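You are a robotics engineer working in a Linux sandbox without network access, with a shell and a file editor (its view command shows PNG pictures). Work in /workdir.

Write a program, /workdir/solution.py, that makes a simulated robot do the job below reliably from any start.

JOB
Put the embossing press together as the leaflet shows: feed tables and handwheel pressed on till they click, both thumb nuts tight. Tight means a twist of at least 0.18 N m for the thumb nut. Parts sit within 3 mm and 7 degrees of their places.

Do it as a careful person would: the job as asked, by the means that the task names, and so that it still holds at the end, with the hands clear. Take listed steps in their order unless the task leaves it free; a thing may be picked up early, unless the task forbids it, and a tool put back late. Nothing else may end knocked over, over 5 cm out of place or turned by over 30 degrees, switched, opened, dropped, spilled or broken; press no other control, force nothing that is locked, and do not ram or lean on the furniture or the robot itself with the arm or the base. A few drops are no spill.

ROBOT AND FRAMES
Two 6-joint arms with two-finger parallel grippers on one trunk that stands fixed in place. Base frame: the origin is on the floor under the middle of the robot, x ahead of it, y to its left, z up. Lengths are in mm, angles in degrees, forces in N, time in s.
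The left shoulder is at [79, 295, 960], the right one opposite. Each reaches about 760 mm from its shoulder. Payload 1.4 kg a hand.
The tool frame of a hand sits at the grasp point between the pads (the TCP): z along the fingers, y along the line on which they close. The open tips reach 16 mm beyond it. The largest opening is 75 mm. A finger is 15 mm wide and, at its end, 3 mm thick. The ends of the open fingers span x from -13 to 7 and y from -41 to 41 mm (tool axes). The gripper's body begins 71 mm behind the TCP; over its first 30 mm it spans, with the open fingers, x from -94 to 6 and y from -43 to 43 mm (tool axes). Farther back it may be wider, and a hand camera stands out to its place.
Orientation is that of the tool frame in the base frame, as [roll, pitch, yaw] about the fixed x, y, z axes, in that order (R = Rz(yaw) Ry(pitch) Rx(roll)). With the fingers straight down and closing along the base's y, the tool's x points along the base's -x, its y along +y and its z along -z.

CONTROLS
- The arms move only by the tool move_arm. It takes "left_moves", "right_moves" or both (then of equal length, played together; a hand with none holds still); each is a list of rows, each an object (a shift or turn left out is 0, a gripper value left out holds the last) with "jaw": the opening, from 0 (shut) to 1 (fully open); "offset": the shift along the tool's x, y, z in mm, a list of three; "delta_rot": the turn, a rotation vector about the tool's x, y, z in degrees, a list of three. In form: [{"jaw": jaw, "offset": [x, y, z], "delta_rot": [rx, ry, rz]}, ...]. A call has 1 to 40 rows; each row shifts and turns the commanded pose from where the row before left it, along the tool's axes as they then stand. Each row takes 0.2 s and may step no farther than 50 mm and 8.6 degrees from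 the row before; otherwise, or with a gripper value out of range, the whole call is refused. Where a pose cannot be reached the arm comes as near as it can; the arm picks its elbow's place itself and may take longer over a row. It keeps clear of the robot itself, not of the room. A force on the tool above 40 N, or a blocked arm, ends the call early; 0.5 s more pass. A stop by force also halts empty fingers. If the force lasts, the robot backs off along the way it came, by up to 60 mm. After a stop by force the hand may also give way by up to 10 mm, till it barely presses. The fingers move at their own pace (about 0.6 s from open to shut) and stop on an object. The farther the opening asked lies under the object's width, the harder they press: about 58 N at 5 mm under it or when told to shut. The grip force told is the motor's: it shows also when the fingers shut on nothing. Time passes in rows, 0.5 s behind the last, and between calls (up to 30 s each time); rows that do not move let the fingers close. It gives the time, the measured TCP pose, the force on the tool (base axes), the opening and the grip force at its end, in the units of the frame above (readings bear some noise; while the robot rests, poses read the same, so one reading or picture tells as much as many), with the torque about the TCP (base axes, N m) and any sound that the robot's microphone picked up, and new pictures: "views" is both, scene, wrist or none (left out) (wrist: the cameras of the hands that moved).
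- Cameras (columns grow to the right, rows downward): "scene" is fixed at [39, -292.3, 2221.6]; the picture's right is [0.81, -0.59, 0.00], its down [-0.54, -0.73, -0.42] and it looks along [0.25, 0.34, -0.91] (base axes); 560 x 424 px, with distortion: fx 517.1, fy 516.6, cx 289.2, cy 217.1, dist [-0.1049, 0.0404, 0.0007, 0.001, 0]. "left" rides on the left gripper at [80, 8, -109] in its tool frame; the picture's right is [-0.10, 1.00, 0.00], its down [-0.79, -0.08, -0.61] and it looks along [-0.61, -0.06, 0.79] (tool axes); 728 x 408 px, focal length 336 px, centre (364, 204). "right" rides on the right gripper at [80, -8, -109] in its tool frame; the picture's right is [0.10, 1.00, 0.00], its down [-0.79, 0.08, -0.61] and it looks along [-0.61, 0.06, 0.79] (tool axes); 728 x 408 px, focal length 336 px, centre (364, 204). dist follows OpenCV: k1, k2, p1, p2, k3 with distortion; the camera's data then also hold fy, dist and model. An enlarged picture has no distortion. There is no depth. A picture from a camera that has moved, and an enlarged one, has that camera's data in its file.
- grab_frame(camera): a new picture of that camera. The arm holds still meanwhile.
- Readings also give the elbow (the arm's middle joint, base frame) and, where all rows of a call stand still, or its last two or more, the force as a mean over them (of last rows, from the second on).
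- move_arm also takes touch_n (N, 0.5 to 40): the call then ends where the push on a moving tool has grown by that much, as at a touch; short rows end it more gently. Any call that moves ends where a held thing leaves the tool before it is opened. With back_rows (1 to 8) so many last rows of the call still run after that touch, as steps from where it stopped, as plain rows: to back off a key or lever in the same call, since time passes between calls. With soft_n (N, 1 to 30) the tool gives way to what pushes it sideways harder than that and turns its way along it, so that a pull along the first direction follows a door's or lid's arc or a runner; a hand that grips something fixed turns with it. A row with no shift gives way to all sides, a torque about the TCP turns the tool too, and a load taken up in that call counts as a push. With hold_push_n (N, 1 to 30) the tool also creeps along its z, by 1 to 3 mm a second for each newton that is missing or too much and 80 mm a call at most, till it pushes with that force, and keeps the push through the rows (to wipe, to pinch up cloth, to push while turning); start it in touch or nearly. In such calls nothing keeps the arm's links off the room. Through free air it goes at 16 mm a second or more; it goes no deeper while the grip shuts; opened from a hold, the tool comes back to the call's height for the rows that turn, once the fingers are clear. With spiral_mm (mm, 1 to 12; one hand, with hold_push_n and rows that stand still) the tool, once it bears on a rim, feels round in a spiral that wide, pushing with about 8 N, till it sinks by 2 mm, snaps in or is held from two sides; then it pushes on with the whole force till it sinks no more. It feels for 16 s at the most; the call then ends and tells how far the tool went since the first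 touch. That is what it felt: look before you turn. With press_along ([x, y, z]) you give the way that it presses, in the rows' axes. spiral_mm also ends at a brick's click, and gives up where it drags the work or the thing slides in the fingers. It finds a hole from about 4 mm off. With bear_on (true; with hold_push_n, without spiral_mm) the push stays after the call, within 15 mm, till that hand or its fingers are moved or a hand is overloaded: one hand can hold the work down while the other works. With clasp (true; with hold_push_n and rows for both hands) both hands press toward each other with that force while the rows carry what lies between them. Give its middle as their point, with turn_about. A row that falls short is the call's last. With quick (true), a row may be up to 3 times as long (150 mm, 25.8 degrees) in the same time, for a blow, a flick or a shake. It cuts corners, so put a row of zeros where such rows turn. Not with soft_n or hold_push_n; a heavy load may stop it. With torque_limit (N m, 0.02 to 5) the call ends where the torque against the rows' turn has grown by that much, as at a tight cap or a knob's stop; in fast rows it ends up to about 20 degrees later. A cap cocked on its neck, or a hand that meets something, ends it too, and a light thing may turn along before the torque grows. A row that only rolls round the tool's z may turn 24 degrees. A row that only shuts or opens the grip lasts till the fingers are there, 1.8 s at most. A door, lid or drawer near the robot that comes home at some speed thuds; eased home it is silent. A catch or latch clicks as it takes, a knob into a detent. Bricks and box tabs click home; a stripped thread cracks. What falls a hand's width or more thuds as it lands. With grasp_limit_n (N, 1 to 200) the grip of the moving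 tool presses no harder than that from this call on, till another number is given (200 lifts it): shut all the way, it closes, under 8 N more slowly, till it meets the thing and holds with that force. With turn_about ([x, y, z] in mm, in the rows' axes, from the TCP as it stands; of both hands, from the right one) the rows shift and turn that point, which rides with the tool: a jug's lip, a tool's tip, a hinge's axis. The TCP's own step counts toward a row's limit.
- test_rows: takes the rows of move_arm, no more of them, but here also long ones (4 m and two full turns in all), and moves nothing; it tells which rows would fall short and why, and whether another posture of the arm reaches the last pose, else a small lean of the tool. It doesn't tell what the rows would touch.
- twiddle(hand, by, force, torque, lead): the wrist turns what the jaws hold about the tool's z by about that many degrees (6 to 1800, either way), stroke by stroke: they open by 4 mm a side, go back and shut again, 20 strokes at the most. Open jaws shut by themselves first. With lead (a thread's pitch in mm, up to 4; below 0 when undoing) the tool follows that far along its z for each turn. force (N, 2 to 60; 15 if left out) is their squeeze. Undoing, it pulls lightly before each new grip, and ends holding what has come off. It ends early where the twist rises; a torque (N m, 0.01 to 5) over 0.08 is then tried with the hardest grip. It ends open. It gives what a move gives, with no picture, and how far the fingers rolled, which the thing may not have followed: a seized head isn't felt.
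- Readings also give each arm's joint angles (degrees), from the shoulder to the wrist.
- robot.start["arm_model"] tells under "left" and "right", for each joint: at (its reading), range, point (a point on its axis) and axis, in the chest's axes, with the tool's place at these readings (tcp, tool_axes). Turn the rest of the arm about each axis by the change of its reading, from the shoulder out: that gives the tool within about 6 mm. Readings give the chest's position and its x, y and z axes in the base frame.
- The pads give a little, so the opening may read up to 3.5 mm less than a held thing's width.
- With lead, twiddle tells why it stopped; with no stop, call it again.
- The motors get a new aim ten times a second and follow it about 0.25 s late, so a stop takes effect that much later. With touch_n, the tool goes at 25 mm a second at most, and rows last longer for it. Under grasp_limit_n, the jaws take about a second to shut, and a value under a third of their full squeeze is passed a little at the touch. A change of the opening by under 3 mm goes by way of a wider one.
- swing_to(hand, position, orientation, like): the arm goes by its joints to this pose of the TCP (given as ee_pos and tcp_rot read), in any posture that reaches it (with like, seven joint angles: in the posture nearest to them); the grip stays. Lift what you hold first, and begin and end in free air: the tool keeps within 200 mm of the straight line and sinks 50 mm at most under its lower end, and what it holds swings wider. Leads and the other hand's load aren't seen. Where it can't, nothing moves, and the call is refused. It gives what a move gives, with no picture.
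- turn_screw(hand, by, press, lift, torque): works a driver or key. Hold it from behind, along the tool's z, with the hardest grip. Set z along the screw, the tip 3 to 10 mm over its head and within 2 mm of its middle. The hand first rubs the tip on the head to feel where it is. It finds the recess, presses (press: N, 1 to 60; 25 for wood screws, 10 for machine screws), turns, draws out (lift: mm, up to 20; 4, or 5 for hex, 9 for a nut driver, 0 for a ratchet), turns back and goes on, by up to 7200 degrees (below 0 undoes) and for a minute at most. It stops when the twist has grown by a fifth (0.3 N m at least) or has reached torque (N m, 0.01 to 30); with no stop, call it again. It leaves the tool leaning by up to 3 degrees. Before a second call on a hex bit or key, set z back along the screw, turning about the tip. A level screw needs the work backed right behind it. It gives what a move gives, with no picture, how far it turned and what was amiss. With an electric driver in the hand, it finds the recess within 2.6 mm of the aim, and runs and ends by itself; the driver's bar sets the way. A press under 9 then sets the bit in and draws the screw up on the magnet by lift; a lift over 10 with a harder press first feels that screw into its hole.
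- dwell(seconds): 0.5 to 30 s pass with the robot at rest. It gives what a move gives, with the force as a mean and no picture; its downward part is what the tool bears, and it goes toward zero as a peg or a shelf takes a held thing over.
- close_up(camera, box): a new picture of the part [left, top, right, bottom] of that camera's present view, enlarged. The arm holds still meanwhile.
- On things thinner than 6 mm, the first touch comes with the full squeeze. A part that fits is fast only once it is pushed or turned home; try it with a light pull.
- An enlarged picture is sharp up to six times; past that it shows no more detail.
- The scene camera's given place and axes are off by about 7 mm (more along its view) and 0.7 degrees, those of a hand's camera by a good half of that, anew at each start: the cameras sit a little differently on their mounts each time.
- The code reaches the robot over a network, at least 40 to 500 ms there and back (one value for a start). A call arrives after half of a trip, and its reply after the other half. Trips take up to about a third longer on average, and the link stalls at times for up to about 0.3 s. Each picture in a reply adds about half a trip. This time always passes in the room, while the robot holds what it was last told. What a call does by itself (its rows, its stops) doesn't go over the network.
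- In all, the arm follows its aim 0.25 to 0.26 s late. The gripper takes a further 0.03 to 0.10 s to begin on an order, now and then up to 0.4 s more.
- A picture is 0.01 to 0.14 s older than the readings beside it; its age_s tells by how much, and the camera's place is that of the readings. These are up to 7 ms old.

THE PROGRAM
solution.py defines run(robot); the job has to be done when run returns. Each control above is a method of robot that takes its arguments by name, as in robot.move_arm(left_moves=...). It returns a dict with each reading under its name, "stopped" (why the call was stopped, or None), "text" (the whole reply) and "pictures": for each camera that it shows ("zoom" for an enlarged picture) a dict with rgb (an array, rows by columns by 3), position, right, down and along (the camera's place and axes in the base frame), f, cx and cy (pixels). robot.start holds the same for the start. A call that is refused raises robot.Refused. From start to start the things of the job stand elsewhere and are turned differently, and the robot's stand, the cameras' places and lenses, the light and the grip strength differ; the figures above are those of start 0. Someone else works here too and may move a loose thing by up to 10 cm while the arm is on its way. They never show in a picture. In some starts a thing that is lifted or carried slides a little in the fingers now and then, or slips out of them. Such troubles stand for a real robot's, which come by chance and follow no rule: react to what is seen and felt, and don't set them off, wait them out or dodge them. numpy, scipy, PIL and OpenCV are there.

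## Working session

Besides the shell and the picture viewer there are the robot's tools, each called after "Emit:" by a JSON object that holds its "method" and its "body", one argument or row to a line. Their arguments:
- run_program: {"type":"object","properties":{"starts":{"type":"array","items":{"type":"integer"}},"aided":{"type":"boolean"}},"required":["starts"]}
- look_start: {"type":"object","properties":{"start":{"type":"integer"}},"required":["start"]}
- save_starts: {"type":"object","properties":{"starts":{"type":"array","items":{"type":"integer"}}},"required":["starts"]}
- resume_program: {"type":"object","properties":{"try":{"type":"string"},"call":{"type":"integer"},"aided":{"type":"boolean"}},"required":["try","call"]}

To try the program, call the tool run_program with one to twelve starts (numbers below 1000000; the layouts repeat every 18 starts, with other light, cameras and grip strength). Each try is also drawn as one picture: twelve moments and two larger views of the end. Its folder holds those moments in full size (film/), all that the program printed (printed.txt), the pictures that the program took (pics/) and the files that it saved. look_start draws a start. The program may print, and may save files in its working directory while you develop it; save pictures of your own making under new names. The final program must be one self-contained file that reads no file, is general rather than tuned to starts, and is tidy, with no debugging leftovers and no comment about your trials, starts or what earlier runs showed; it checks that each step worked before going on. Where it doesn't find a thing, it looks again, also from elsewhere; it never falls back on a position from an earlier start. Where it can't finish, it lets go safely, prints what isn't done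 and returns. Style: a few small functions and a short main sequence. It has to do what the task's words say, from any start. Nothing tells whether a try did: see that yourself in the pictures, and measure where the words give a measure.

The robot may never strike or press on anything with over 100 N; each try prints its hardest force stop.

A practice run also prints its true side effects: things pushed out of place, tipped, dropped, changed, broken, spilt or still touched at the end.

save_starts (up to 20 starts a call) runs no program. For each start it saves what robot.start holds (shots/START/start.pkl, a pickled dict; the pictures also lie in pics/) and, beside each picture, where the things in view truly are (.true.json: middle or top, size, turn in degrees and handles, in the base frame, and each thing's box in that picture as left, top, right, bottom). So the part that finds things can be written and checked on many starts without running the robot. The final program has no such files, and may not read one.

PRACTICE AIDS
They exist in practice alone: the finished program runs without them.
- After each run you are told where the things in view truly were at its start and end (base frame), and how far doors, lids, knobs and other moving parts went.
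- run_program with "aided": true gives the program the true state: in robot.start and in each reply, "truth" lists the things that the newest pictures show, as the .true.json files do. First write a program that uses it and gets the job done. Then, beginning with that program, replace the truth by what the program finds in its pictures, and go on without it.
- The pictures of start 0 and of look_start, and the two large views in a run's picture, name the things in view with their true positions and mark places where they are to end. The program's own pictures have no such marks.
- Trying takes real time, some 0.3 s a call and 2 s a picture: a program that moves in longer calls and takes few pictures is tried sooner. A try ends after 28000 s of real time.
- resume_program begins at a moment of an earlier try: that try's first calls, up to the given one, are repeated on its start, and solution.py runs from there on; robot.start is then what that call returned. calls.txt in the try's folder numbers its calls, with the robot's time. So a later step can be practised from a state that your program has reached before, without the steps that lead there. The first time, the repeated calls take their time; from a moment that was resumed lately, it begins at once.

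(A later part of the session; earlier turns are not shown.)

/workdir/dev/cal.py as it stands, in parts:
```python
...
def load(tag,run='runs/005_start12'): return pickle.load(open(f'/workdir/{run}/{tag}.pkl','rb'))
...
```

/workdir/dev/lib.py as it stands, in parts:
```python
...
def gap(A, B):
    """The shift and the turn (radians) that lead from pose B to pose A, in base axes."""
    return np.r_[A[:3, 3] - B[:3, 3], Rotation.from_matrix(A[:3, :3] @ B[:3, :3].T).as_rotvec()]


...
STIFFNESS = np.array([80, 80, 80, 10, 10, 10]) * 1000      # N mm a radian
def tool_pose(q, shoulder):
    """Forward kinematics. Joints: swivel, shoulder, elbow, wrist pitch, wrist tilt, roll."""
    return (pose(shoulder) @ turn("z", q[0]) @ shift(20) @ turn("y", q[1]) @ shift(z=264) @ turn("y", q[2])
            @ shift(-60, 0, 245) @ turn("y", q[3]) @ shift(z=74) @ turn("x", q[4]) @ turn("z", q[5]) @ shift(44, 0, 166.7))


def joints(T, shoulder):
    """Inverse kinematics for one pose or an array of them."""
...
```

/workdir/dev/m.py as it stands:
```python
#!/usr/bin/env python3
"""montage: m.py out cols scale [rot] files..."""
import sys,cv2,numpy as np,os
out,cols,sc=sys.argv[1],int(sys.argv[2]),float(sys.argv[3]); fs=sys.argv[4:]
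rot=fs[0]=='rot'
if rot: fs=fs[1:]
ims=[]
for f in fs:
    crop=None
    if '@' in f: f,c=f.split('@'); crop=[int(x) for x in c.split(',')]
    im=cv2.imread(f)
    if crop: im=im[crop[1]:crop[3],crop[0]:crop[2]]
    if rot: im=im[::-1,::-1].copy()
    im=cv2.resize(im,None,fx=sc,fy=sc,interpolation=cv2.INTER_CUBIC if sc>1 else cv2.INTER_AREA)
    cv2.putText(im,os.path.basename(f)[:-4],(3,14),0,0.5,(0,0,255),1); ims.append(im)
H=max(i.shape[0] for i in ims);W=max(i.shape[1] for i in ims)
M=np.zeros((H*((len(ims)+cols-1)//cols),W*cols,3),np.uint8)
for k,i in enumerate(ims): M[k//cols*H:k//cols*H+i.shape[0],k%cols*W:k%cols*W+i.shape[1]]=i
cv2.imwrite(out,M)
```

```bash
cd /workdir/runs && grep -v "^   land\|head pan" 013_start66/log.txt | cut -c1-150 | tail -n +5; echo; grep -v "^   land\|head pan" 013_start84/log.txt | cut -c1-190 | tail -n +15; echo;  grep -v "^   land\|head pan" 013_start120/log.txt | cut -c1-190 | tail -n +20 | head -24
```

```text
plan steel left 0.92 28 [-11.56   0.    10.36] z [ 0.   -0.17 -0.98] x [-0.    0.98 -0.17] [-21.14  20.89 125.15  28.17  12.06  67.71] [-43.37  41.84 
pick steel 0.69 [-0.33  1.57  0.31  0.86  0.06 -0.16]
shut 27.4 52.1 [1.3 0.6 2.3] [-0.09  0.1  -0.47  0.2   0.   -0.11]
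lifted 27.4 [ 0.2  0.6 -5.2] None
measure steela 0.71 [ 0.26 -0.1   1.05 -0.02 -0.05 -0.1 ] 0.7 [-0.35 -2.35  0.03 -0.26 -0.62 -0.06]
   off seat [-1.59  0.77 65.53 -0.69  0.24  0.39]
measure steelb 0.77 [-0.05 -0.06  0.13  0.01 -0.01  0.08] 0.67 [ 0.29 -1.04  1.12 -0.12 -0.04 -0.01]
   off seat [ 2.04 -0.63 57.82 -0.07 -5.86  0.19]
dip [-1.52  1.78 52.09 -0.04 -5.86 -0.08] [ 3.7 -3.6 -3. ]
measure steelc 0.76 [-0.05 -0.    0.05  0.   -0.05  0.02] 0.66 [ 1.74  1.73  0.42  0.03 -0.07  0.31]
   off seat [ 0.23  0.13 51.65 -0.13 -5.93 -0.41]
down [-1.18 -2.25 21.22 -0.4   0.08 -0.02] [-2.8  3.7 -1.2]
measure steeld 0.75 [ 0.14  0.06 -0.16 -0.01 -0.02 -0.06] 0.65 [-2.26 -0.49 -1.77  0.14  0.02 -0.26]
   off seat [-1.94  0.07 23.1  -0.38 -0.08  0.31]
open [-0.8 -0.3  0.2] []
up [-0.1  0.5 -1.7] []
check 0.71 0.76 [-1.02  0.44  0.74  0.11  0.15  0.23]
plan block right 4.4 21.4 [-0. -0. 11.] z [ 0.01 -0.01 -1.  ] x [-1.   -0.   -0.01] [ 24.3   36.5  102.57  42.24   1.05 109.04] [34.1  44.68 78.78 57.
pick block 0.65 [-0.11 -0.63 -5.19 -1.39  0.42 -0.  ]
shut 20.6 52.1 [-2.3 -0.3  1.1] [-0.09  0.1   0.09 -0.01  0.09  0.2 ]
lifted 20.6 [ 0.1  1.  -2.3] None
measure b1a 0.65 [-0.38  0.45  1.6  -0.16 -1.05  0.4 ] 0.65 [ 0.93  4.96  0.7   0.36  0.54 -0.31]
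   off seat [ 3.82 -0.89 51.84  1.45 -0.32  0.39]
measure hover 0.63 [-0.45 -0.17  1.   -0.09  1.16 -0.34] 0.66 [ 0.23  0.12  0.52 -0.03 -0.13 -0.05]
   off seat [ 1.15 -0.39 40.88 -1.45  0.19  0.29]
PECK 0 [-0.53  1.48 34.16  0.32 -0.21 -0.43] [ 5.5  3.7 -0.6]
down [-1.48  1.78  8.45  0.33  0.19 -0.13] [0.5 1.1 1.9]
measure b1c 0.68 [-0.48 -0.05  0.52 -0.07 -1.01  0.11] 0.68 [-1.9   1.55  0.23  0.04  0.2   0.18]
   off seat [ 0.08  3.83  7.75  1.54  0.22 -0.41]
open [0.3 0.7 1.9] []
up [-1.7 -2.2 -2.1] []
check 0.68 0.75 [ 0.61 -0.2  -2.06 -0.2  -0.51  0.04]
plan brass left 0.26 28 [-1.56  0.    8.86] z [-0.   -0.17 -0.98] x [-0.    0.98 -0.17] [-18.98  32.33 106.99  35.25  12.19  69.9 ] [-43.99  40.39  81
pick brass 0.79 [-0.69  2.95 -0.88  1.06  0.19 -0.1 ]
shut 27.2 52.5 [1.  1.  2.4] [-0.11  0.6  -0.67  0.2   0.1  -0.03]
lifted 27.2 [-0.6  0.4 -5.4] None
measure brassa 0.76 [ 0.69 -0.13  1.15 -0.06 -0.08 -0.33] 0.69 [ 0.01 -5.58 -1.46 -0.12 -0.74 -0.13]
   off seat [-4.52  2.2  38.71 -0.55  0.02  0.72]
measure brassb 0.76 [-0.07 -0.02  0.02  0.01 -0.07  0.06] 0.68 [ 0.41 -0.88  0.81 -0.2   0.05  0.02]
   off seat [ 1.28  0.78 30.96  0.   -5.96 -0.03]
dip [-3.17  1.79 21.76  0.09 -5.96  0.19] [ 3.7 -3.9 -3.5]
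measure brassc 0.71 [ 0.06 -0.04  0.03  0.    0.03  0.03] 0.63 [ 1.84  1.42  0.68 -0.03 -0.14  0.22]
   off seat [-1.77  0.1  21.05 -0.05 -5.9  -0.04]
down [-0.8  -2.1   0.89 -0.53  0.21  0.1 ] [-4.6  4.1 -2.2]
measure brassd 0.78 [ 0.01 -0.02 -0.2   0.   -0.13  0.02] 0.65 [-2.32 -0.55 -1.61  0.25  0.06 -0.2 ]
   off seat [-1.63  0.16  2.66 -0.47 -0.17  0.29]
open [-1.5  1.  -0.9] []
up [ 0.3  0.4 -2.6] []
check 0.69 0.79 [-1.57  0.05  0.66  0.12 -0.04  0.45]

open [-1.2 -0.7  0.7] []
up [-3.5 -2.8 -2.8] []
check 0.66 0.73 [-0.06  0.39  1.53  0.05 -0.16  0.01]
plan nut right 2.79 27.3 [-0.  0. 10.] z [-0.01  0.   -1.  ] x [ 0.78 -0.63 -0.01] [ 24.06  22.02 126.53  32.68   1.24  -0.92] [ 42.63  34.84  83.15  63.65   0.84 -97.85]
pick nut 0.63 [-1.27  0.46 -3.54 -0.3   0.27  0.13]
shut 26.1 52.3 [-0.2  0.9  1.8] [ 0.11 -1.19 -0.41 -0.05  0.07  0.5 ]
lifted 26.1 [-2.9 -1.3 -2.9] None
measure n1a 0.7 [-0.29  0.13 -0.81 -0.12  1.83 -0.  ] 0.7 [ 0.25 -3.2  -1.38 -0.42 -0.24 -0.  ]
   off seat [-2.56 -1.62 23.44  0.97 -0.64  0.11]
measure hover 0.72 [ 0.49 -0.12 -0.53  0.06  0.8  -0.  ] 0.71 [-0.29  0.05 -0.31 -0.23 -0.02  0.01]
   off seat [ 0.93  0.7  13.27  0.43 -0.14  0.15]
PECK 0 [-0.29  0.45  5.75  0.04  0.17  0.06] [0.5 1.3 4.5]
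measure n1c 0.75 [ 0.4  -0.   -0.65  0.04  2.31 -0.  ] 0.7 [-0.06  0.64  0.01  0.13 -0.03  0.06]
   off seat [ 0.41  0.83  6.48  1.85 -1.37 -0.  ]
y0 135 [ 42.75  34.89  81.9   64.44   1.24 -91.52] [30.79 37.64 77.45 66.14  1.24 76.52]
TURN 0 81.9 [ -0.91   2.29   5.48   4.47   4.21 174.11] [ 3.4  3.  -0.4] [0.13, -0.33, 0.05] 26.2
 frame 0.69 [-0.2   1.07  1.27 -0.01 -0.25 -0.01] nut 0.69 [ 0.04  0.28  4.96  0.43 -1.04 -0.  ] hand [ 1.3   2.5   4.27  0.4  -0.11 -0.08]
TURN 1 98.3 [  0.45   2.76   7.04   5.26   4.08 173.44] [4.7 3.9 1.8] [-0.04, 0.09, 0.07] 26.6
 frame 0.7 [-0.19  0.01  0.41 -0.09  0.04  0.02] nut 0.67 [ 0.11  0.18  4.02  0.88 -1.06 -0.01] hand [ 0.81  2.19  4.27  0.61 -0.32 -0.18]
TURN 2 114.6 [  1.13   3.6    6.84   5.07   4.13 173.62] [3.9 2.2 2.4] [0.0, 0.01, 0.06] 26.8
 frame 0.7 [ 0.25  0.   -0.18  0.01 -0.04 -0.08] nut 0.67 [ 0.13  0.22  3.6   0.23 -0.97 -0.  ] hand [ 1.85  2.45  3.21  0.4  -0.1  -0.28]
TURN 3 130.9 [  0.97   3.37   7.23   5.35   4.53 174.09] [2.8 3.1 0.6] [-0.01, -0.04, 0.09] 27.0
 frame 0.7 [-0.17 -0.06  0.01  0.04  0.03  0.04] nut 0.67 [ 0.09  0.11  3.25  0.14 -1.1  -0.  ] hand [ 1.43  2.48  3.24  0.4  -0.1  -0.38]
TURN 4 147.4 [  1.27   3.75   5.95   4.76   4.55 173.64] [3.7 2.9 1.9] [0.0, 0.0, 0.02] 26.2
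 frame 0.7 [-0.06  0.36 -0.11  0.01 -0.   -0.01] nut 0.67 [ 0.07  0.07  2.57  0.1  -0.92 -0.  ] hand [ 3.03  2.44  3.48  0.4   0.03 -0.08]
TURN 5 163.8 [  0.81   3.18   6.17   4.72   4.99 173.83] [3.5 2.7 1.6] [0.07, -0.07, 0.05] 26.2
 frame 0.69 [ 0.02 -0.11 -0.04 -0.08 -0.13  0.14] nut 0.66 [ 0.04  0.1   1.92  0.18 -0.76 -0.  ] hand [ 4.62  2.33  4.56  0.4  -0.11 -0.18]
TURN 6 181.2 [  0.56   2.85   5.53   5.26   5.21 173.49] [3.9 3.4 1.3] [-0.13, 0.15, 0.06] 26.4
 frame 0.7 [ 0.36 -0.41  0.17 -0.07 -0.13 -0.05] nut 0.67 [ 0.07  0.12  1.2   0.1  -1.02  0.  ] hand [ 4.18  2.15  5.02  0.47 -0.32 -0.08]
TURN 7 197.7 [  0.07   3.06   5.16   5.02   5.73 173.61] [3.6 2.9 1.8] [0.02, 0.0, 0.07] 26.5
 frame 0.69 [-0.33  0.25 -0.12  0.02  0.07  0.03] nut 0.66 [ 0.03  0.12  0.82  0.09 -0.88  0.  ] hand [ 5.    3.08  4.15  0.33 -0.18 -0.18]
TURN 8 214.2 [  0.08   3.02   3.83   4.98   5.83 173.78] [3.1 2.4 0.7] [0.07, -0.11, 0.08] 26.5
 frame 0.7 [ 0.06  0.09 -0.15  0.01  0.02 -0.01] nut 0.67 [ 0.06  0.16  0.51 -0.04 -0.82  0.  ] hand [ 4.58  3.35  4.62  0.4  -0.24 -0.38]
TURN 9 230.7 [  0.65   3.34   4.28   4.95   6.01 173.88] [3.9 2.2 1.7] [0.08, -0.06, 0.06] 26.1
 frame 0.69 [-0.14  0.2   0.03  0.1   0.12 -0.01] nut 0.68 [ 0.03 -0.   -0.07  0.13 -0.68 -0.  ] hand [ 6.83  3.53  4.69  0.33 -0.04 -0.08]
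TURN 10 247.2 [ -0.25   2.52   4.11   5.09   6.37 173.87] [4.3 2.3 2.3] [0.09, -0.16, 0.03] 26.4
 frame 0.69 [ 0.1  -0.3  -0.25 -0.1  -0.08  0.07] nut 0.67 [-0.01  0.07 -0.7   0.05 -0.71  0.  ] hand [ 7.67  2.7   4.91  0.4  -0.4  -0.08]
TURN 11 263.7 [ -0.78   2.01   3.58   5.8    6.   174.23] [3.3 2.7 1.4] [-0.03, 0.09, 0.15] 26.6
 frame 0.69 [ 0.38 -0.25  0.24  0.01 -0.11  0.08] nut 0.68 [-0.04  0.04 -1.01  0.23 -0.75 -0.  ] hand [ 6.54  3.11  5.64  0.25 -0.39 -0.28]
TURN 12 280.6 [  3.79   7.33   1.79   4.54   5.21 173.86] [ 2.4  1.  -0.5] [0.04, 0.0, 0.11] 26.2
 frame 0.7 [-0.01  0.39 -0.31  0.05  0.03 -0.06] nut 0.69 [-0.07  0.13 -1.16  0.22 -0.43 -0.  ] hand [ 8.21  3.2   5.66  0.33 -0.19 -0.28]
TURN 13 296.9 [ 10.94  14.55   2.26   2.67   2.92 172.47] [6.5 2.2 2.6] [-0.09, 0.05, 0.0] 8.1
 frame 0.69 [-0.05  0.34  0.41  0.03  0.01  0.07] nut 0.66 [-0.03  0.05 -1.18 -0.04 -0.8   0.  ] hand [ 7.72  2.8   5.73  0.4  -0.26 -0.28]
open [1.7 2.  0.9] []
up [ 1.   0.5 -1.8] []
check 0.71 0.78 [ 0.15  0.42 -0.74  0.07 -0.53  0.01]

shut 26.9 52.1 [1.6 1.2 4. ] [ 0.21 -0.1   0.    0.09  0.03  0.2 ]
lifted 26.9 [ 0.2 -0.2 -1.5] None
measure n1a 0.75 [-1.35  0.34  0.36 -0.12  0.83 -0.  ] 0.67 [ 0.28 -3.53 -1.67 -0.94 -0.76 -0.02]
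   off seat [-3.43 -0.6  23.28 -0.38  0.44  0.29]
measure hover 0.74 [-0.41  0.04  0.63  0.05  0.06 -0.  ] 0.67 [ 0.37 -0.4   0.27  0.1   0.08  0.11]
   off seat [-0.76 -0.61 12.    0.38 -0.02  0.16]
PECK 0 [ 0.11 -2.33  7.62 -0.18 -0.08  0.17] [-0.2  0.4  4.7]
measure n1c 0.71 [ 0.14 -0.03 -0.25 -0.01 -0.05  0.  ] 0.68 [-1.07  0.69 -0.2   0.12  0.18 -0.05]
   off seat [ 0.65 -1.4   8.2  -0.04 -0.17  0.21]
y0 135 [ 42.84  34.75  81.95  64.53   1.27 -91.11] [30.87 37.49 77.52 66.22  1.27 76.91]
TURN 0 83.0 [  2.58   1.45   7.27   1.09   0.71 173.79] [3.5 2.5 2. ] [0.0, 0.02, 0.02] 26.6
      >> ['heard: thud']
 frame 0.67 [ 0.18  2.04  1.18  0.18 -0.29  0.24] nut 0.04 [ 0.04  0.03  8.94 -0.06  0.05  0.  ] hand [-0.75  2.7   0.9   0.57 -0.07 -0.07]
TURN 1 98.4 [  3.98   2.5    6.57   0.48   1.02 173.45] [3.  3.5 1.1] [-0.07, 0.02, 0.01] 0.3
 frame 0.67 [-0.39 -0.6   0.11 -0.14 -0.04  0.02] nut 0.03 [ 0.08  0.06  9.03  0.1  -0.05 -0.  ] hand [-1.2   1.93  3.68  0.36  0.    0.13]
TURN 2 113.7 [  3.23   0.1    5.31   0.74   2.29 173.41] [6.  3.4 1. ] [0.03, 0.03, 0.02] 0.2
 frame 0.66 [ 0.06 -0.07 -0.28 -0.06  0.03  0.02] nut 0.04 [ 0.09  0.07  9.17 -0.09  0.04  0.  ] hand [-0.85  1.16  2.59  0.36  0.   -0.07]
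TURN 3 129.3 [  3.32  -0.19   5.03   0.54   1.71 173.39] [3.5 2.5 1.2] [0.03, 0.05, 0.02] 0.0
 frame 0.66 [ 0.33  0.22  0.04  0.06  0.04 -0.1 ] nut 0.04 [ 0.13  0.01  9.03  0.04  0.08 -0.  ] hand [-0.47  1.21  3.88  0.5  -0.14 -0.17]
TURN 4 144.9 [  2.95  -1.16   4.37   0.84   2.5  173.8 ] [ 2.5  1.  -1. ] [0.04, 0.07, 0.0] 0.0
 frame 0.67 [-0.11 -0.16  0.16  0.03 -0.01  0.19] nut 0.03 [ 0.11  0.01  9.33  0.03  0.09 -0.  ] hand [-0.68  2.33  3.7   0.35 -0.13 -0.07]
TURN 5 160.5 [  3.17  -0.47   5.74   1.03   2.09 173.42] [ 3.7  3.3 -0.4] [0.04, 0.08, 0.02] 0.1
 frame 0.66 [-0.28  0.72 -0.09  0.02  0.04  0.03] nut 0.03 [ 0.08 -0.01 10.21  0.08 -0.01 -0.  ] hand [-0.91  1.9   2.77  0.29  0.07  0.02]
TURN 6 176.0 [  3.82   1.12   7.45   0.73   1.07 173.29] [4.  2.8 0.5] [0.02, 0.08, 0.04] 0.1
```

```bash
cd /workdir && python3 - <<'E'
import sys,pickle; sys.path.insert(0,'dev')
from lib import *
np.set_printoptions(precision=2,suppress=True,linewidth=160)
for r in ('013_start84','013_start120'):
    C=pickle.load(open(f'runs/{r}/calls.pkl','rb')); sh=np.array([60,-300,960.])
    for i,c in enumerate(C):
        if c[0]=='right' and (i<12 or (i>28 and i%4==1)): print(i,round(c[7]),joints(c[1],sh)-joints(c[2],sh),(c[1]-c[2])[:3,3],joints(c[2],sh)[5].round())
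C=pickle.load(open(f'runs/013_start12/calls.pkl','rb')); sh=np.array([60,300,960.])
E
grep -n "" runs/013_start12/calls.txt | sed -n 48,62p | cut -c1-260
```

```text
1 10 [-0.51 -0.43  0.29 -0.11 -0.44 -0.21] [-1.3 -0.1  0.3] -8.0
2 15 [ 0.09  0.76 -0.58 -0.31  0.29  0.29] [ 2.59  2.66 -2.58] 47.0
3 22 [-0.16  0.87 -0.87  0.43  0.63 -0.3 ] [ 3.17 -1.45 -1.46] -53.0
4 24 [-0.38 -1.    0.7  -0.54 -0.59 -0.36] [ 0.13 -0.8   3.  ] -71.0
5 26 [-0.2   0.69  0.28 -0.26 -0.46 -0.32] [-1.88 -0.61 -5.53] -71.0
6 29 [-0.05  0.67  0.29 -0.31  0.39 -0.24] [-1.91 -2.24 -5.08] -70.0
7 30 [ 0.02  0.63  0.31 -0.28  0.39 -0.27] [-2.11 -1.84 -4.88] -70.0
8 33 [-0.02 -1.07 -0.73  0.43  0.36 -0.07] [ 3.19 -0.24  9.7 ] -71.0
9 35 [ 0.43  0.21 -0.73  0.01  0.55  0.16] [1.06 3.3  1.75] -45.0
10 37 [-0.11  0.1   0.83 -0.82  0.45 -0.41] [ 1.36 -2.04 -4.29] -45.0
11 39 [-0.12  0.01  0.4  -0.63  0.16 -0.36] [ 1.74 -0.51 -1.82] -45.0
29 83 [-0.16 -0.91  0.54 -0.26 -0.03  0.6 ] [ 0.68 -0.69  3.98] 76.0
33 99 [-0.28 -0.3   0.45 -0.02  0.17  0.31] [ 0.06 -2.8   0.1 ] 77.0
37 116 [-0.26 -0.66  0.96 -0.62 -0.14  0.21] [-0.15 -1.74  0.54] 77.0
41 132 [-0.09 -0.64  1.   -0.55  0.19  0.39] [-0.73 -1.78  0.04] 77.0
45 149 [-0.21 -0.99  1.73 -1.17 -0.07  0.16] [-1.21 -2.19 -0.45] 77.0
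49 165 [-0.14 -1.11  1.76 -1.11  0.12  0.63] [-1.17 -2.15  0.15] 77.0
53 182 [-0.19 -0.92  1.76 -1.36  0.32  0.38] [-0.14 -2.7  -1.35] 77.0
57 199 [-0.28 -1.17  2.16 -1.35  0.05  0.28] [-1.65 -3.5  -1.1 ] 77.0
61 215 [-0.06 -1.24  1.82 -1.08  0.22  0.41] [-1.73 -2.17  0.75] 77.0
65 232 [-0.04 -1.44  2.14 -1.27  0.1   0.32] [-2.44 -2.1   0.88] 77.0
69 248 [ 0.04 -1.64  2.59 -1.58  0.33  0.42] [-2.99 -2.47  0.23] 77.0
73 265 [-0.14 -1.11  1.72 -0.95  0.11  0.65] [-1.59 -2.37  0.34] 77.0
77 282 [ 0.23 -1.6   2.84 -1.84 -0.92  0.48] [-5.84  1.71 -0.35] 77.0
81 299 [ 0.99 -1.31  2.72 -1.18 -2.75  0.72] [-13.79   9.8   -0.62] 76.0
85 310 [ 0.74 -1.72  1.82 -0.99 -0.31 -0.05] [-5.94  3.11  3.74] -92.0
1 9 [-0.39 -0.29  0.05 -0.03 -0.24 -0.29] [-0.8 -0.7  0.8] -8.0
2 15 [ 0.25  0.85 -0.94 -0.1   0.5   0.25] [ 2.76  3.31 -1.78] 47.0
3 22 [-0.32  0.58 -0.59  0.28  0.48 -0.38] [ 3.16 -2.28 -0.91] -52.0
4 24 [-0.38 -0.95  1.28 -0.95 -0.41 -0.47] [-0.88 -1.75  0.28] -70.0
5 26 [-0.38  0.32  1.05 -0.72 -0.5  -0.48] [-3.44 -2.24 -6.29] -71.0
6 28 [ 0.12  0.88 -0.26  0.36  0.31 -0.39] [-1.95 -0.93 -4.33] -70.0
7 31 [-0.1   0.75  0.2  -0.19 -0.03 -0.11] [-2.38 -1.42 -5.31] -70.0
8 32 [-0.08  0.67  0.23 -0.14 -0.03 -0.08] [-2.58 -1.32 -4.91] -71.0
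9 34 [-0.18 -1.16 -0.73  0.5  -0.11 -0.03] [ 2.82  0.08 10.1 ] -71.0
10 37 [ 0.25  0.3  -0.5  -0.09  0.52  0.47] [1.1  1.92 0.1 ] -45.0
11 39 [-0.07  0.17  1.02 -0.88  0.5  -0.2 ] [ 0.58 -2.39 -5.58] -45.0
29 84 [-0.22 -0.52  0.64 -0.67  0.42  0.45] [ 2.09 -1.95  0.53] 77.0
33 100 [ 0.01 -0.56 -0.01 -0.04  0.21  0.37] [1.35 0.22 3.74] 77.0
37 115 [ 0.02 -0.4  -0.16 -5.31 -0.54  0.81] [19.91 14.09  1.17] 77.0
41 131 [ 0.11 -0.2  -0.59 -4.87 -0.09  0.95] [20.33 13.54  1.49] 77.0
45 146 [ 0.13 -0.22 -0.46 -5.18 -0.13  0.86] [20.74 14.02  0.92] 77.0
49 162 [-0.17 -0.28 -0.13 -0.64  0.32  0.28] [4.57 0.25 2.05] 77.0
53 177 [-0.1  -0.49  0.18 -0.42  0.2   0.36] [ 2.26 -0.12  2.38] 77.0
57 193 [-0.08 -0.67  0.43 -0.45  0.09  0.27] [ 1.19 -0.25  2.63] 77.0
61 208 [-0.26 -0.55  0.05 -0.17 -0.01  0.3 ] [ 2.26 -0.74  3.48] 77.0
65 224 [-0.18 -0.5   0.11 -0.31  0.    0.28] [ 2.07 -0.19  2.85] 77.0
69 239 [-0.08 -0.57  0.07 -0.31  0.08  0.27] [2.07 0.31 3.44] 77.0
73 255 [-0.1  -0.2  -0.09 -0.37 -0.11  0.36] [2.37 1.05 1.72] 77.0
77 270 [-0.3  -0.44  0.32 -0.77 -0.04  0.05] [ 3.14 -0.48  1.56] 78.0
81 286 [-0.22 -0.06 -0.14 -0.38 -0.06  0.16] [2.98 0.18 0.92] 77.0
85 297 [ 0.02 -0.17 -1.19  0.34 -0.27 -0.58] [2.42 3.61 6.16] -91.0
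48:48 111.5 s move_arm
49:49 113.5 s move_arm
50:50 115.4 s move_arm
51:51 117.2 s move_arm
52:52 119.3 s move_arm
53:53 121.5 s move_arm
54:54 123.9 s move_arm
55:55 125.5 s move_arm
56:56 126.0 s close_up
57:57 128.6 s move_arm
58:58 131.2 s move_arm
59:59 131.7 s close_up
60:60 137.2 s move_arm
61:61 139.2 s move_arm
62:62 139.7 s close_up
```

```bash
cd /workdir && ls runs/013_start120/o*.png runs/013_start12/o*.png | head -40; python3 dev/m.py dev/a.png 2 1.0 runs/013_start120/o00[89]*.png runs/013_start120/o010*.png runs/013_start12/o013*.png
```

```text
runs/013_start12/o001_pick_table.png
runs/013_start12/o002_t1a.png
runs/013_start12/o003_hover.png
runs/013_start12/o004_t1in.png
runs/013_start12/o005_hover.png
runs/013_start12/o006_hover.png
runs/013_start12/o007_t1in.png
runs/013_start12/o008_hover.png
runs/013_start12/o009_hover.png
runs/013_start12/o010_hover.png
runs/013_start12/o011_t1in.png
runs/013_start12/o012_t1d.png
runs/013_start12/o013_check.png
runs/013_start12/o014_pick_table.png
runs/013_start12/o015_t2a.png
runs/013_start12/o016_hover.png
runs/013_start12/o017_hover.png
runs/013_start12/o018_hover.png
runs/013_start12/o019_hover.png
runs/013_start12/o020_hover.png
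runs/013_start12/o021_hover.png
runs/013_start12/o022_t2in.png
runs/013_start12/o023_hover.png
runs/013_start12/o024_hover.png
runs/013_start12/o025_hover.png
runs/013_start12/o026_hover.png
runs/013_start12/o027_hover.png
runs/013_start12/o028_hover.png
runs/013_start12/o029_t2in.png
runs/013_start12/o030_hover.png
runs/013_start12/o031_hover.png
runs/013_start12/o032_hover.png
runs/013_start12/o033_hover.png
runs/013_start12/o034_hover.png
runs/013_start12/o035_hover.png
runs/013_start12/o036_t2in.png
runs/013_start12/o037_t2d.png
runs/013_start12/o038_check.png
runs/013_start120/o001_pick_bridge.png
runs/013_start120/o002_bridgea.png
```

View /workdir/dev/a.png

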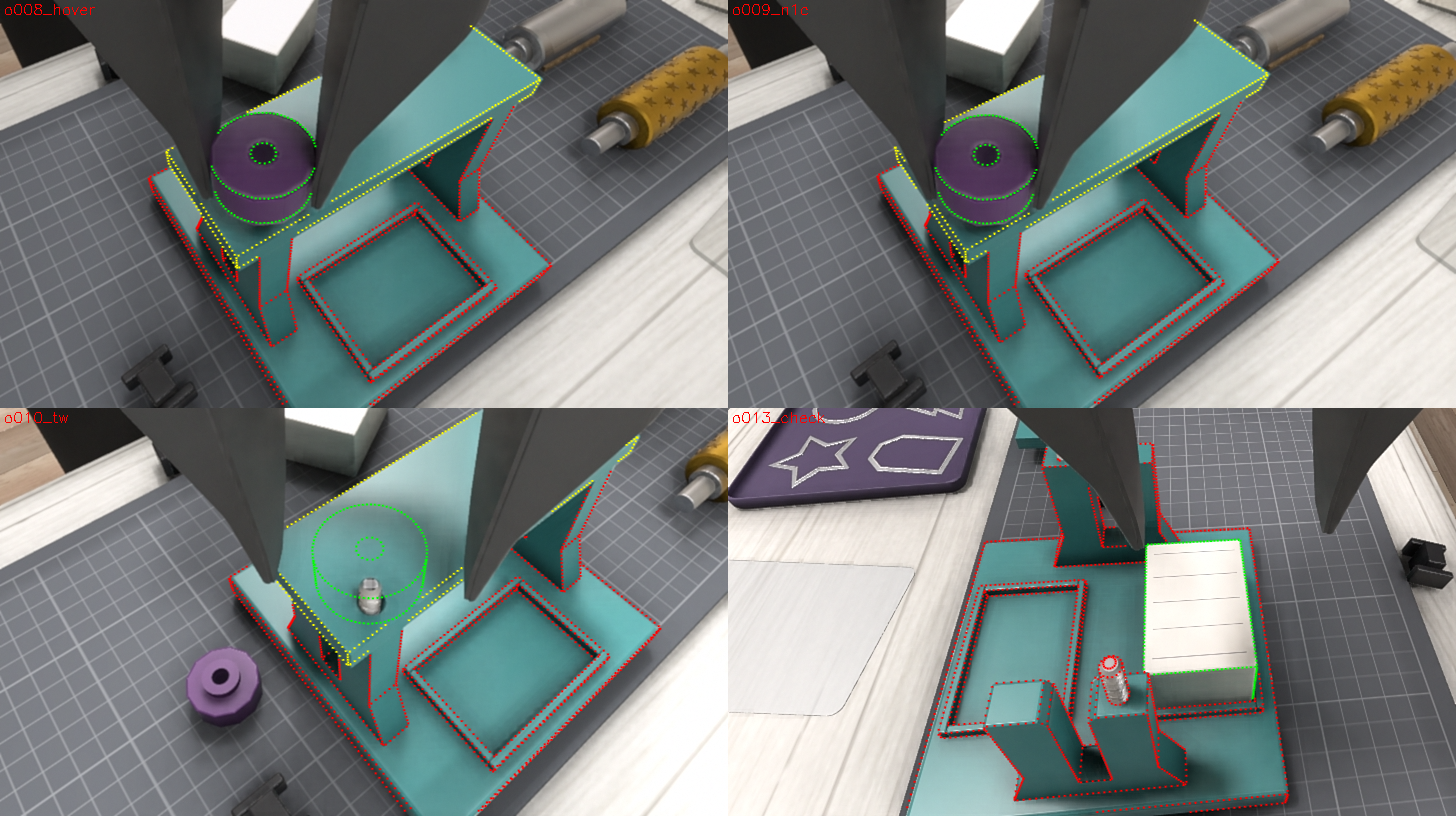

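```bash
cd /workdir && python3 - <<'E'
import sys,pickle; sys.path.insert(0,'dev')
from lib import *
np.set_printoptions(precision=2,suppress=True,linewidth=160)
sh=np.array([60,-300,960.])
for r,rg in (('013_start120',range(32,52)),('013_start84',range(44,57))):
    C=pickle.load(open(f'runs/{r}/calls.pkl','rb'))
    for i in rg:
        c=C[i]; print(i,round(c[7],1),joints(c[1],sh),joints(c[1],sh)-joints(c[2],sh),c[3],c[6])
C=pickle.load(open(f'runs/013_start12/calls.pkl','rb')); sh=np.array([60,300,960.])
for i,c in enumerate(C):
    if 112<c[7]<135: print(i,round(c[7],1),c[2][:3,3],joints(c[1],sh)-joints(c[2],sh),c[3],c[6])
E
```

```text
32 98.4 [30.93 37.05 77.66 66.18  2.19 77.64] [-0.08 -0.68  0.6  -0.53  0.21  0.48] [3.  3.5 1.1] None
33 99.8 [30.93 37.05 77.66 66.18  2.19 77.64] [ 0.01 -0.56 -0.01 -0.04  0.21  0.37] [1.7 1.1 0.4] None
34 105.8 [ 43.42  33.78  81.59  64.8    0.84 -91.25] [ 0.18 -0.77  0.68 -0.73 -0.17 -0.41] [4.2 2.9 0.8] None
35 107.5 [ 43.42  33.78  81.59  64.8    0.84 -91.25] [ 0.15 -0.83  0.62 -0.81 -0.08 -0.34] [1.9 1.5 0.1] None
36 113.7 [30.92 36.91 77.82 66.16  2.19 77.64] [-0.14 -1.02  0.73 -0.95  0.68  0.43] [6.  3.4 1. ] None
37 114.9 [30.92 36.91 77.82 66.16  2.19 77.64] [ 0.02 -0.4  -0.16 -5.31 -0.54  0.81] [-0.1 -0.9  1.1] None
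38 121.1 [ 43.43  33.63  81.74  64.79   0.84 -91.25] [ 0.29 -0.8   0.48 -0.5  -0.17 -0.5 ] [0.8 0.9 0.4] None
39 123.1 [ 43.43  33.63  81.74  64.79   0.84 -91.25] [ 0.2  -0.72  0.3  -0.41 -0.17 -0.5 ] [ 3.1  2.4 -0.2] None
40 129.3 [30.92 36.94 77.78 66.17  2.19 77.63] [-0.3  -0.76  0.29 -0.57  0.32  0.26] [3.5 2.5 1.2] None
41 130.7 [30.92 36.94 77.78 66.17  2.19 77.63] [ 0.11 -0.2  -0.59 -4.87 -0.09  0.95] [ 0.2 -1.3  1.3] None
42 136.8 [ 43.42  33.67  81.71  64.79   0.84 -91.25] [ 0.33 -0.65  0.47 -0.44 -0.17 -0.57] [5.5 5.3 0.6] None
43 138.7 [ 43.42  33.67  81.71  64.79   0.84 -91.25] [ 0.25 -0.54  0.28 -0.36 -0.17 -0.44] [ 2.6  1.1 -0.2] None
44 144.9 [30.91 37.02 77.69 66.18  2.19 77.62] [-0.2  -1.04  0.52 -0.84  0.85  0.68] [ 2.5  1.  -1. ] None
45 146.2 [30.91 37.02 77.69 66.18  2.19 77.62] [ 0.13 -0.22 -0.46 -5.18 -0.13  0.86] [0.8 1.4 0.8] None
46 152.5 [ 43.4   33.74  81.63  64.79   0.84 -91.27] [ 0.15 -0.86  0.84 -0.71 -0.27 -0.64] [4.5 4.5 0.9] None
47 154.3 [ 43.4   33.74  81.63  64.79   0.84 -91.27] [ 0.1  -0.86  0.72 -0.69 -0.17 -0.6 ] [3.  2.5 0.2] None
48 160.5 [30.88 36.99 77.64 66.26  2.19 77.6 ] [-0.13 -0.74  0.3  -0.61  0.82  0.55] [ 3.7  3.3 -0.4] None
49 161.9 [30.88 36.99 77.64 66.26  2.19 77.6 ] [-0.17 -0.28 -0.13 -0.64  0.32  0.28] [ 1.6  1.  -0.5] None
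50 167.9 [ 43.38  33.7   81.6   64.87   0.84 -91.29] [ 0.21 -0.94  0.91 -0.9  -0.17 -0.49] [4.1 3.1 0.1] None
51 169.8 [ 43.38  33.7   81.6   64.87   0.84 -91.29] [ 0.14 -0.57  0.36 -0.41 -0.27 -0.45] [2.  0.  0.5] None
44 147.4 [30.62 37.29 78.18 65.31  2.17 77.13] [-0.22 -0.87  1.55 -1.   -0.05  0.55] [3.7 2.9 1.9] None
45 148.6 [30.62 37.29 78.18 65.31  2.17 77.13] [-0.21 -0.99  1.73 -1.17 -0.07  0.16] [ 2.6  2.4 -0.8] None
46 154.6 [ 43.12  34.03  82.12  63.92   0.82 -91.76] [ 0.36 -1.49  1.55 -0.97 -0.1  -0.33] [ 4.9  3.2 -1.2] None
47 157.6 [ 43.12  34.03  82.12  63.92   0.82 -91.76] [ 0.3  -1.21  1.26 -1.55 -0.12 -0.3 ] [ 1.6  0.9 -0.3] None
48 163.8 [30.66 37.36 78.26 65.17  2.17 77.18] [-0.26 -1.05  2.03 -1.54  0.1   0.71] [3.5 2.7 1.6] None
49 164.9 [30.66 37.36 78.26 65.17  2.17 77.18] [-0.14 -1.11  1.76 -1.11  0.12  0.63] [3.4 2.5 1.3] None
50 171.1 [ 43.16  34.11  82.17  63.79   0.82 -91.72] [ 0.48 -1.59  1.97 -1.18 -0.2  -0.31] [4.  3.2 0.5] None
51 175.0 [ 43.16  34.11  82.17  63.79   0.82 -91.72] [ 0.37 -1.04  0.89 -1.25 -0.22 -0.03] [-1.  -1.  -0.5] None
52 181.2 [30.67 37.38 78.36 65.05  2.17 77.19] [-0.2  -0.84  1.65 -1.23  0.34  0.57] [3.9 3.4 1.3] None
53 182.4 [30.67 37.38 78.36 65.05  2.17 77.19] [-0.19 -0.92  1.76 -1.36  0.32  0.38] [1.4 0.9 0.1] None
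54 188.4 [ 43.17  34.14  82.26  63.67   0.82 -91.7 ] [ 0.42 -1.26  1.51 -0.85 -0.3  -0.27] [4.5 3.5 0.8] None
55 191.5 [ 43.17  34.14  82.26  63.67   0.82 -91.7 ] [ 0.4  -1.12  1.18 -1.56 -0.23 -0.01] [3.2 2.3 0.7] None
56 197.7 [30.63 37.39 78.46 64.94  2.17 77.15] [-0.28 -1.24  2.39 -1.86  0.27  0.59] [3.6 2.9 1.8] None
35 113.5 [337.2  -0.7 803.8] [-0.15  2.87  1.02  1.32 -0.18 -0.41] [0.4 0.  8.6] None
36 115.4 [337.   -0.1 803.1] [-0.09  4.04  1.5   1.62 -0.34 -0.49] [-0.5  0.5 12.5] None
37 117.2 [336.4  -0.1 802.5] [ 0.04  5.18  2.45  1.69 -0.18 -0.46] [-1.   1.2 16.6] None
38 119.3 [337.1   1.4 801.8] [ 0.2   5.88  3.2   1.93  0.19 -0.44] [-1.7  1.3 19.4] None
39 121.5 [334.4   1.2 800.1] [-0.04  6.84  3.94  2.04  0.03 -0.4 ] [-0.4  0.7 22.7] None
40 123.9 [333.8   4.1 796.9] [ 0.28  7.81  4.48  2.31 -0.12 -0.4 ] [-1.2  1.  26.9] None
41 125.5 [338.9   1.1 804.5] [ 0.11  1.63  0.48  0.8   0.06 -0.42] [ 0.5 -0.5  5.2] None
42 128.6 [336.3   2.8 802.5] [ 0.21  1.66 -0.07  0.9   0.04 -0.49] [ 0.2 -1.   2.6] None
43 131.2 [328.8  13.4 898.5] [ 0.13 -0.09 -1.38  0.55  0.47 -0.15] [ 1.6 -0.5 -0.7] None
```

```bash
cd /workdir && cat > dev/an3.py <<'E'
import sys,pickle; sys.path.insert(0,'/workdir/dev')
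from lib import *
np.set_printoptions(precision=2,suppress=True,linewidth=160)
def lead(read,sh,f,t):
    q=joints(read,sh); T=tool_pose(q,sh)
    rates=np.array([gap(tool_pose(q+0.01*e,sh),T) for e in np.eye(6)])/np.radians(0.01)
    return -np.degrees(rates@np.r_[f,np.array(t)*1000]/STIFFNESS)
if __name__=='__main__':
  C=pickle.load(open(f'/workdir/runs/{sys.argv[1]}/calls.pkl','rb'))
  for i in range(int(sys.argv[2]),int(sys.argv[3])):
    c=C[i]; sh=np.array([60,300 if c[0]=='left' else -300,960.]); q=joints(c[2],sh); l=lead(c[2],sh,c[3],c[4])
    g=gap(tool_pose(q+l,sh),c[1])
    print(i,round(c[7],1),l,q+l-joints(c[1],sh),g[:3].round(1),c[6] or '')
E
python3 dev/an3.py 013_start84 20 64; python3 dev/an3.py 013_start12 26 46
```

```text
20 57.6 [-0.07  0.27  0.23 -0.12  0.65 -0.21] [ 0.3  -0.37 -0.17  0.35  0.33  0.59] [0.6 1.1 2.2] 
21 59.0 [-0.15  0.3   0.2  -0.4   0.81 -0.33] [ 0.09 -0.26 -0.16  0.03  0.51 -0.16] [ 2.2 -0.3  1.5] 
22 61.4 [ 0.   -0.59 -1.1  -3.37  0.27  0.03] [ 0.14 -0.21  0.07 -4.11 -0.09 -0.11] [15.3  7.7 -2.6] 
23 67.6 [ 0.39 -0.5  -1.48 -9.1  -0.43 -1.85] [ 0.28 -0.92 -1.05 -9.3  -0.08 -1.15] [31.7 32.8 15.5] 
24 69.4 [-0.12  0.39  0.5   1.76 -0.23  0.16] [ 0.29 -0.5   0.82  1.7   0.07  0.73] [-9.3 -6.1  0.3] 
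25 71.4 [-0.48  0.38  0.18 -0.63  1.03 -0.26] [-0.08 -0.31 -0.   -0.33  1.62  0.22] [ 4.7 -2.9  3.4] 
26 73.2 [-0.02 -0.55 -0.82 -3.63  0.74 -0.95] [ 0.27 -0.7  -0.88 -3.41  1.03 -0.66] [15.8 12.8 10.2] 
27 75.0 [-0.25  1.43  1.14  2.36 -0.6   0.53] [0.04 0.3  0.87 2.41 0.06 0.2 ] [-11.6 -10.2  -4.7] 
28 81.9 [-0.16  0.41  1.12  8.23  0.38 -0.95] [ 0.47  1.58 -0.09  8.64  0.56 -1.58] [-34.7 -19.1  -4.9] 
29 83.0 [-0.05  0.25  0.79  5.1   0.66 -0.82] [ 0.11  1.15  0.26  5.36  0.69 -1.42] [-22.3 -14.9  -6.3] 
30 89.1 [-0.18  0.35  1.    5.88  0.16  0.97] [-0.33  1.47  0.06  6.49  0.37  1.52] [-20.3 -23.5  -7.8] 
31 92.1 [ 0.11  0.16  0.38  2.28 -0.41  0.28] [ 0.01  0.66  0.41  2.56 -0.31  0.57] [-11.   -8.9  -6.1] 
32 98.3 [-0.17  0.79  1.49  7.68  1.35 -1.1 ] [ 0.16  1.08  1.04  7.69  1.28 -1.36] [-33.2 -23.1  -7. ] 
33 99.4 [-0.07  0.32  0.61  3.18  0.7  -0.44] [ 0.2   0.62  0.15  3.2   0.54 -0.75] [-13.5  -8.4  -3.9] 
34 105.4 [-0.27  0.44  1.57 10.    0.06  1.59] [-0.41  1.14  1.18 10.2   0.26  2.24] [-35.7 -38.   -6.9] 
35 108.4 [-0.01  0.04  0.74  5.51 -0.27  1.04] [-0.15  0.74  0.42  6.13 -0.16  1.4 ] [-21.5 -20.9  -5.1] 
36 114.6 [ 0.11  0.94  1.33  5.97  0.43 -0.73] [ 0.36  1.47  0.29  6.49  0.5  -1.25] [-28.  -15.7  -7.5] 
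37 115.8 [-0.04  0.04 -0.22 -1.92  0.27  0.34] [ 0.22  0.69 -1.18 -1.3   0.41  0.14] [ 8.8  5.7 -0.4] 
38 121.8 [-0.09  0.24  1.08  6.97 -0.2   1.39] [-0.31  1.48 -0.06  7.68 -0.01  2.07] [-24.6 -25.8  -6.9] 
39 124.7 [ 0.22  0.1   0.39  2.38 -0.81  0.26] [ 0.01  0.92 -0.27  3.42 -0.7   0.45] [-12.   -8.5  -5.2] 
40 130.9 [-0.32  0.42  0.95  5.65  1.15 -0.54] [-0.14  1.03 -0.35  6.41  0.94 -1.54] [-21.9 -17.6  -2.8] 
41 132.1 [ 0.02  0.21  0.62  3.87  0.46 -0.59] [ 0.11  0.85 -0.38  4.41  0.27 -0.98] [-16.   -9.7  -2.5] 
42 138.1 [ 0.21  0.55  1.42  8.49 -1.32  1.42] [ 0.04  1.74  0.34  9.19 -1.12  2.25] [-34.7 -27.8  -9.6] 
43 141.2 [-0.38  0.26  0.22  0.24  0.75  0.12] [-0.57  0.96 -0.01  0.78  0.86  0.32] [ 0.7 -8.4 -5.8] 
44 147.4 [-0.07  0.81  1.29  6.3   0.98 -1.05] [ 0.15  1.69 -0.27  7.31  1.03 -1.6 ] [-27.4 -18.9  -6.5] 
45 148.6 [-0.15 -0.05  0.56  4.62  0.69 -0.71] [ 0.06  0.94 -1.17  5.79  0.76 -0.87] [-16.6 -12.2   0.4] 
46 154.6 [ 0.13 -0.07  0.95  7.51 -0.69  1.23] [-0.23  1.42 -0.6   8.48 -0.58  1.56] [-26.1 -24.3  -4.5] 
47 157.6 [ 0.1   0.04  0.34  2.63 -0.49  0.21] [-0.21  1.25 -0.91  4.18 -0.37  0.51] [-10.7 -10.6  -4.3] 
48 163.8 [-0.07  0.78  1.24  6.49  0.99 -0.82] [ 0.18  1.83 -0.78  8.02  0.89 -1.53] [-28.1 -18.6  -5. ] 
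49 164.9 [-0.03  0.58  1.05  5.37  0.68 -0.86] [ 0.11  1.7  -0.72  6.49  0.56 -1.49] [-22.9 -15.   -5.5] 
50 171.1 [-0.04  0.43  1.16  7.02 -0.57  1.05] [-0.52  2.03 -0.81  8.2  -0.37  1.37] [-23.4 -25.2  -7.6] 
51 175.0 [ 0.09 -0.24 -0.4  -2.05  0.13 -0.52] [-0.29  0.8  -1.29 -0.8   0.36 -0.49] [8.7 3.9 0.4] 
52 181.2 [-0.18  0.53  1.14  5.82  0.98 -0.92] [ 0.03  1.37 -0.52  7.04  0.64 -1.49] [-24.9 -17.1  -3.7] 
53 182.4 [ 0.01  0.08  0.32  1.95  0.28 -0.22] [ 0.2   1.01 -1.44  3.31 -0.04 -0.61] [-8.1 -3.2  0. ] 
54 188.4 [-0.03  0.53  1.31  7.63 -0.46  1.32] [-0.45  1.79 -0.2   8.47 -0.16  1.59] [-26.3 -28.2  -8. ] 
55 191.5 [ 0.03  0.36  0.89  4.86 -0.61  0.82] [-0.36  1.48 -0.3   6.42 -0.38  0.83] [-19.8 -20.4  -7.2] 
56 197.7 [-0.12  0.79  1.25  6.23  1.11 -0.74] [ 0.16  2.03 -1.13  8.08  0.84 -1.33] [-27.  -17.9  -5. ] 
57 198.9 [-0.34  0.12  0.59  3.99  1.48 -0.53] [-0.06  1.28 -1.57  5.34  1.43 -0.82] [-12.2 -12.8  -1.1] 
58 204.9 [-0.08  0.04  0.98  7.24  0.13  1.41] [-0.49  1.82 -1.25  8.48  0.43  1.8 ] [-21.2 -26.   -3.9] 
59 208.0 [ 0.22  0.01  0.57  4.06 -0.63  0.75] [-0.17  1.29 -0.75  5.6  -0.41  1.07] [-16.3 -15.2  -4.7] 
60 214.2 [-0.09  0.53  1.02  6.07  0.63 -0.54] [ 0.16  1.96 -1.45  7.92  0.29 -1.35] [-25.7 -15.3  -3.3] 
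61 215.4 [-0.06  0.35  0.58  2.71  0.87 -0.5 ] [ 0.    1.59 -1.24  3.79  0.65 -0.92] [-9.9 -8.3 -4.8] 
62 221.3 [-0.    0.62  1.31  7.15 -0.75  1.13] [-0.34  2.29 -0.85  8.36 -0.45  1.78] [-25.2 -24.9  -9. ] 
63 224.5 [-0.03  0.06  0.42  2.64 -0.07  0.49] [-0.39  1.35 -1.03  4.41  0.16  0.53] [ -9.3 -13.1  -4. ] 
26 90.8 [ 0.02  0.81 -0.21 -4.83  0.27  0.72] [ 0.18 -0.69 -0.71 -3.9   0.34  0.24] [ 16.  -16.8   8.5] 
27 93.2 [-0.3  -0.03 -0.31 -2.16  1.06 -0.04] [-0.19 -0.75 -0.39 -1.58  0.91  0.2 ] [  4.7 -11.    7.1] 
28 95.5 [ 0.05  0.22  0.16  0.11 -0.26  0.17] [ 0.18 -0.59 -0.01  0.19 -0.23  0.6 ] [2.4 0.7 4. ] 
29 97.8 [-0.17  0.49  0.38  0.69  0.82 -0.39] [ 0.06 -0.37  0.37  0.66  0.92 -0.12] [-4.6  1.5  1. ] 
30 100.8 [ 0.04  2.01  1.9   4.98  0.86 -0.79] [ 0.24  0.57  1.03  6.16  1.21 -0.25] [-25.1  24.3  -5.7] 
31 103.3 [ 0.05  0.26 -0.05 -1.56  0.28 -0.12] [ 0.29 -0.34 -0.22 -1.14  0.14  0.28] [ 6.3 -4.2  3.4] 
32 105.6 [-0.08  0.17  0.49  2.73  0.4  -0.46] [ 0.03 -0.45  0.2   3.25  0.25  0.07] [-9.7 10.   2.3] 
33 108.5 [-0.02  0.78  0.28 -1.21  0.11  0.05] [-0.13 -0.34 -0.09 -1.   -0.07  0.27] [ 3.6 -4.8  2.8] 
34 111.5 [-0.21  1.59  0.84  1.17  0.13 -0.48] [-0.23 -0.36 -0.04  0.98 -0.01 -0.17] [-3.2  1.   2.6] 
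35 113.5 [-0.02  2.78  1.83  3.57  0.28 -1.04] [ 0.13 -0.09  0.81  2.25  0.46 -0.63] [-10.8  10.5  -1.3] 
36 115.4 [ 0.03  3.76  2.22  2.46 -0.57 -0.38] [ 0.12 -0.28  0.72  0.84 -0.22  0.11] [-3.9  6.5 -0.2] 
37 117.2 [-0.03  4.78  2.64  1.19 -0.45  0.03] [-0.07 -0.39  0.19 -0.5  -0.28  0.48] [ 2.1 -1.3  1.5] 
38 119.3 [ 0.13  5.56  3.01  1.02 -0.6  -0.15] [-0.07 -0.33 -0.19 -0.91 -0.79  0.29] [ 5.9 -3.4  1.9] 
39 121.5 [-0.03  6.55  3.81  2.39 -0.77 -0.27] [ 0.01 -0.29 -0.13  0.35 -0.8   0.13] [2.3 1.3 2.3] 
40 123.9 [ 0.04  7.54  4.18  0.81 -1.25  0.33] [-0.23 -0.28 -0.31 -1.49 -1.14  0.73] [ 8.5 -5.6  0.8] 
41 125.5 [ 0.04  1.87  1.38  3.98 -0.31 -0.84] [-0.07  0.24  0.91  3.17 -0.36 -0.42] [-13.6  15.2  -3.9] 
42 128.6 [ 0.21  0.82  0.66  1.39 -0.08 -0.58] [ 0.   -0.83  0.73  0.49 -0.11 -0.09] [-2.8  3.5  2.8] 
43 131.2 [-0.18 -0.08  0.23  2.43  0.89 -0.88] [-0.31  0.02  1.6   1.88  0.42 -0.73] [-13.9   9.5  -6.3] 
44 137.2 [ 0.19  0.27  0.93  4.39 -1.69  0.07] [-0.09  0.77  0.18  5.13 -1.55 -0.45] [-16.4  18.   -4.7] 
45 139.2 [ 0.05 -0.1  -0.45 -3.32 -0.64  0.87] [ 1.77 -2.76 -3.07  1.75  0.3   2.82] [19.4 -6.6 21.2] 
```

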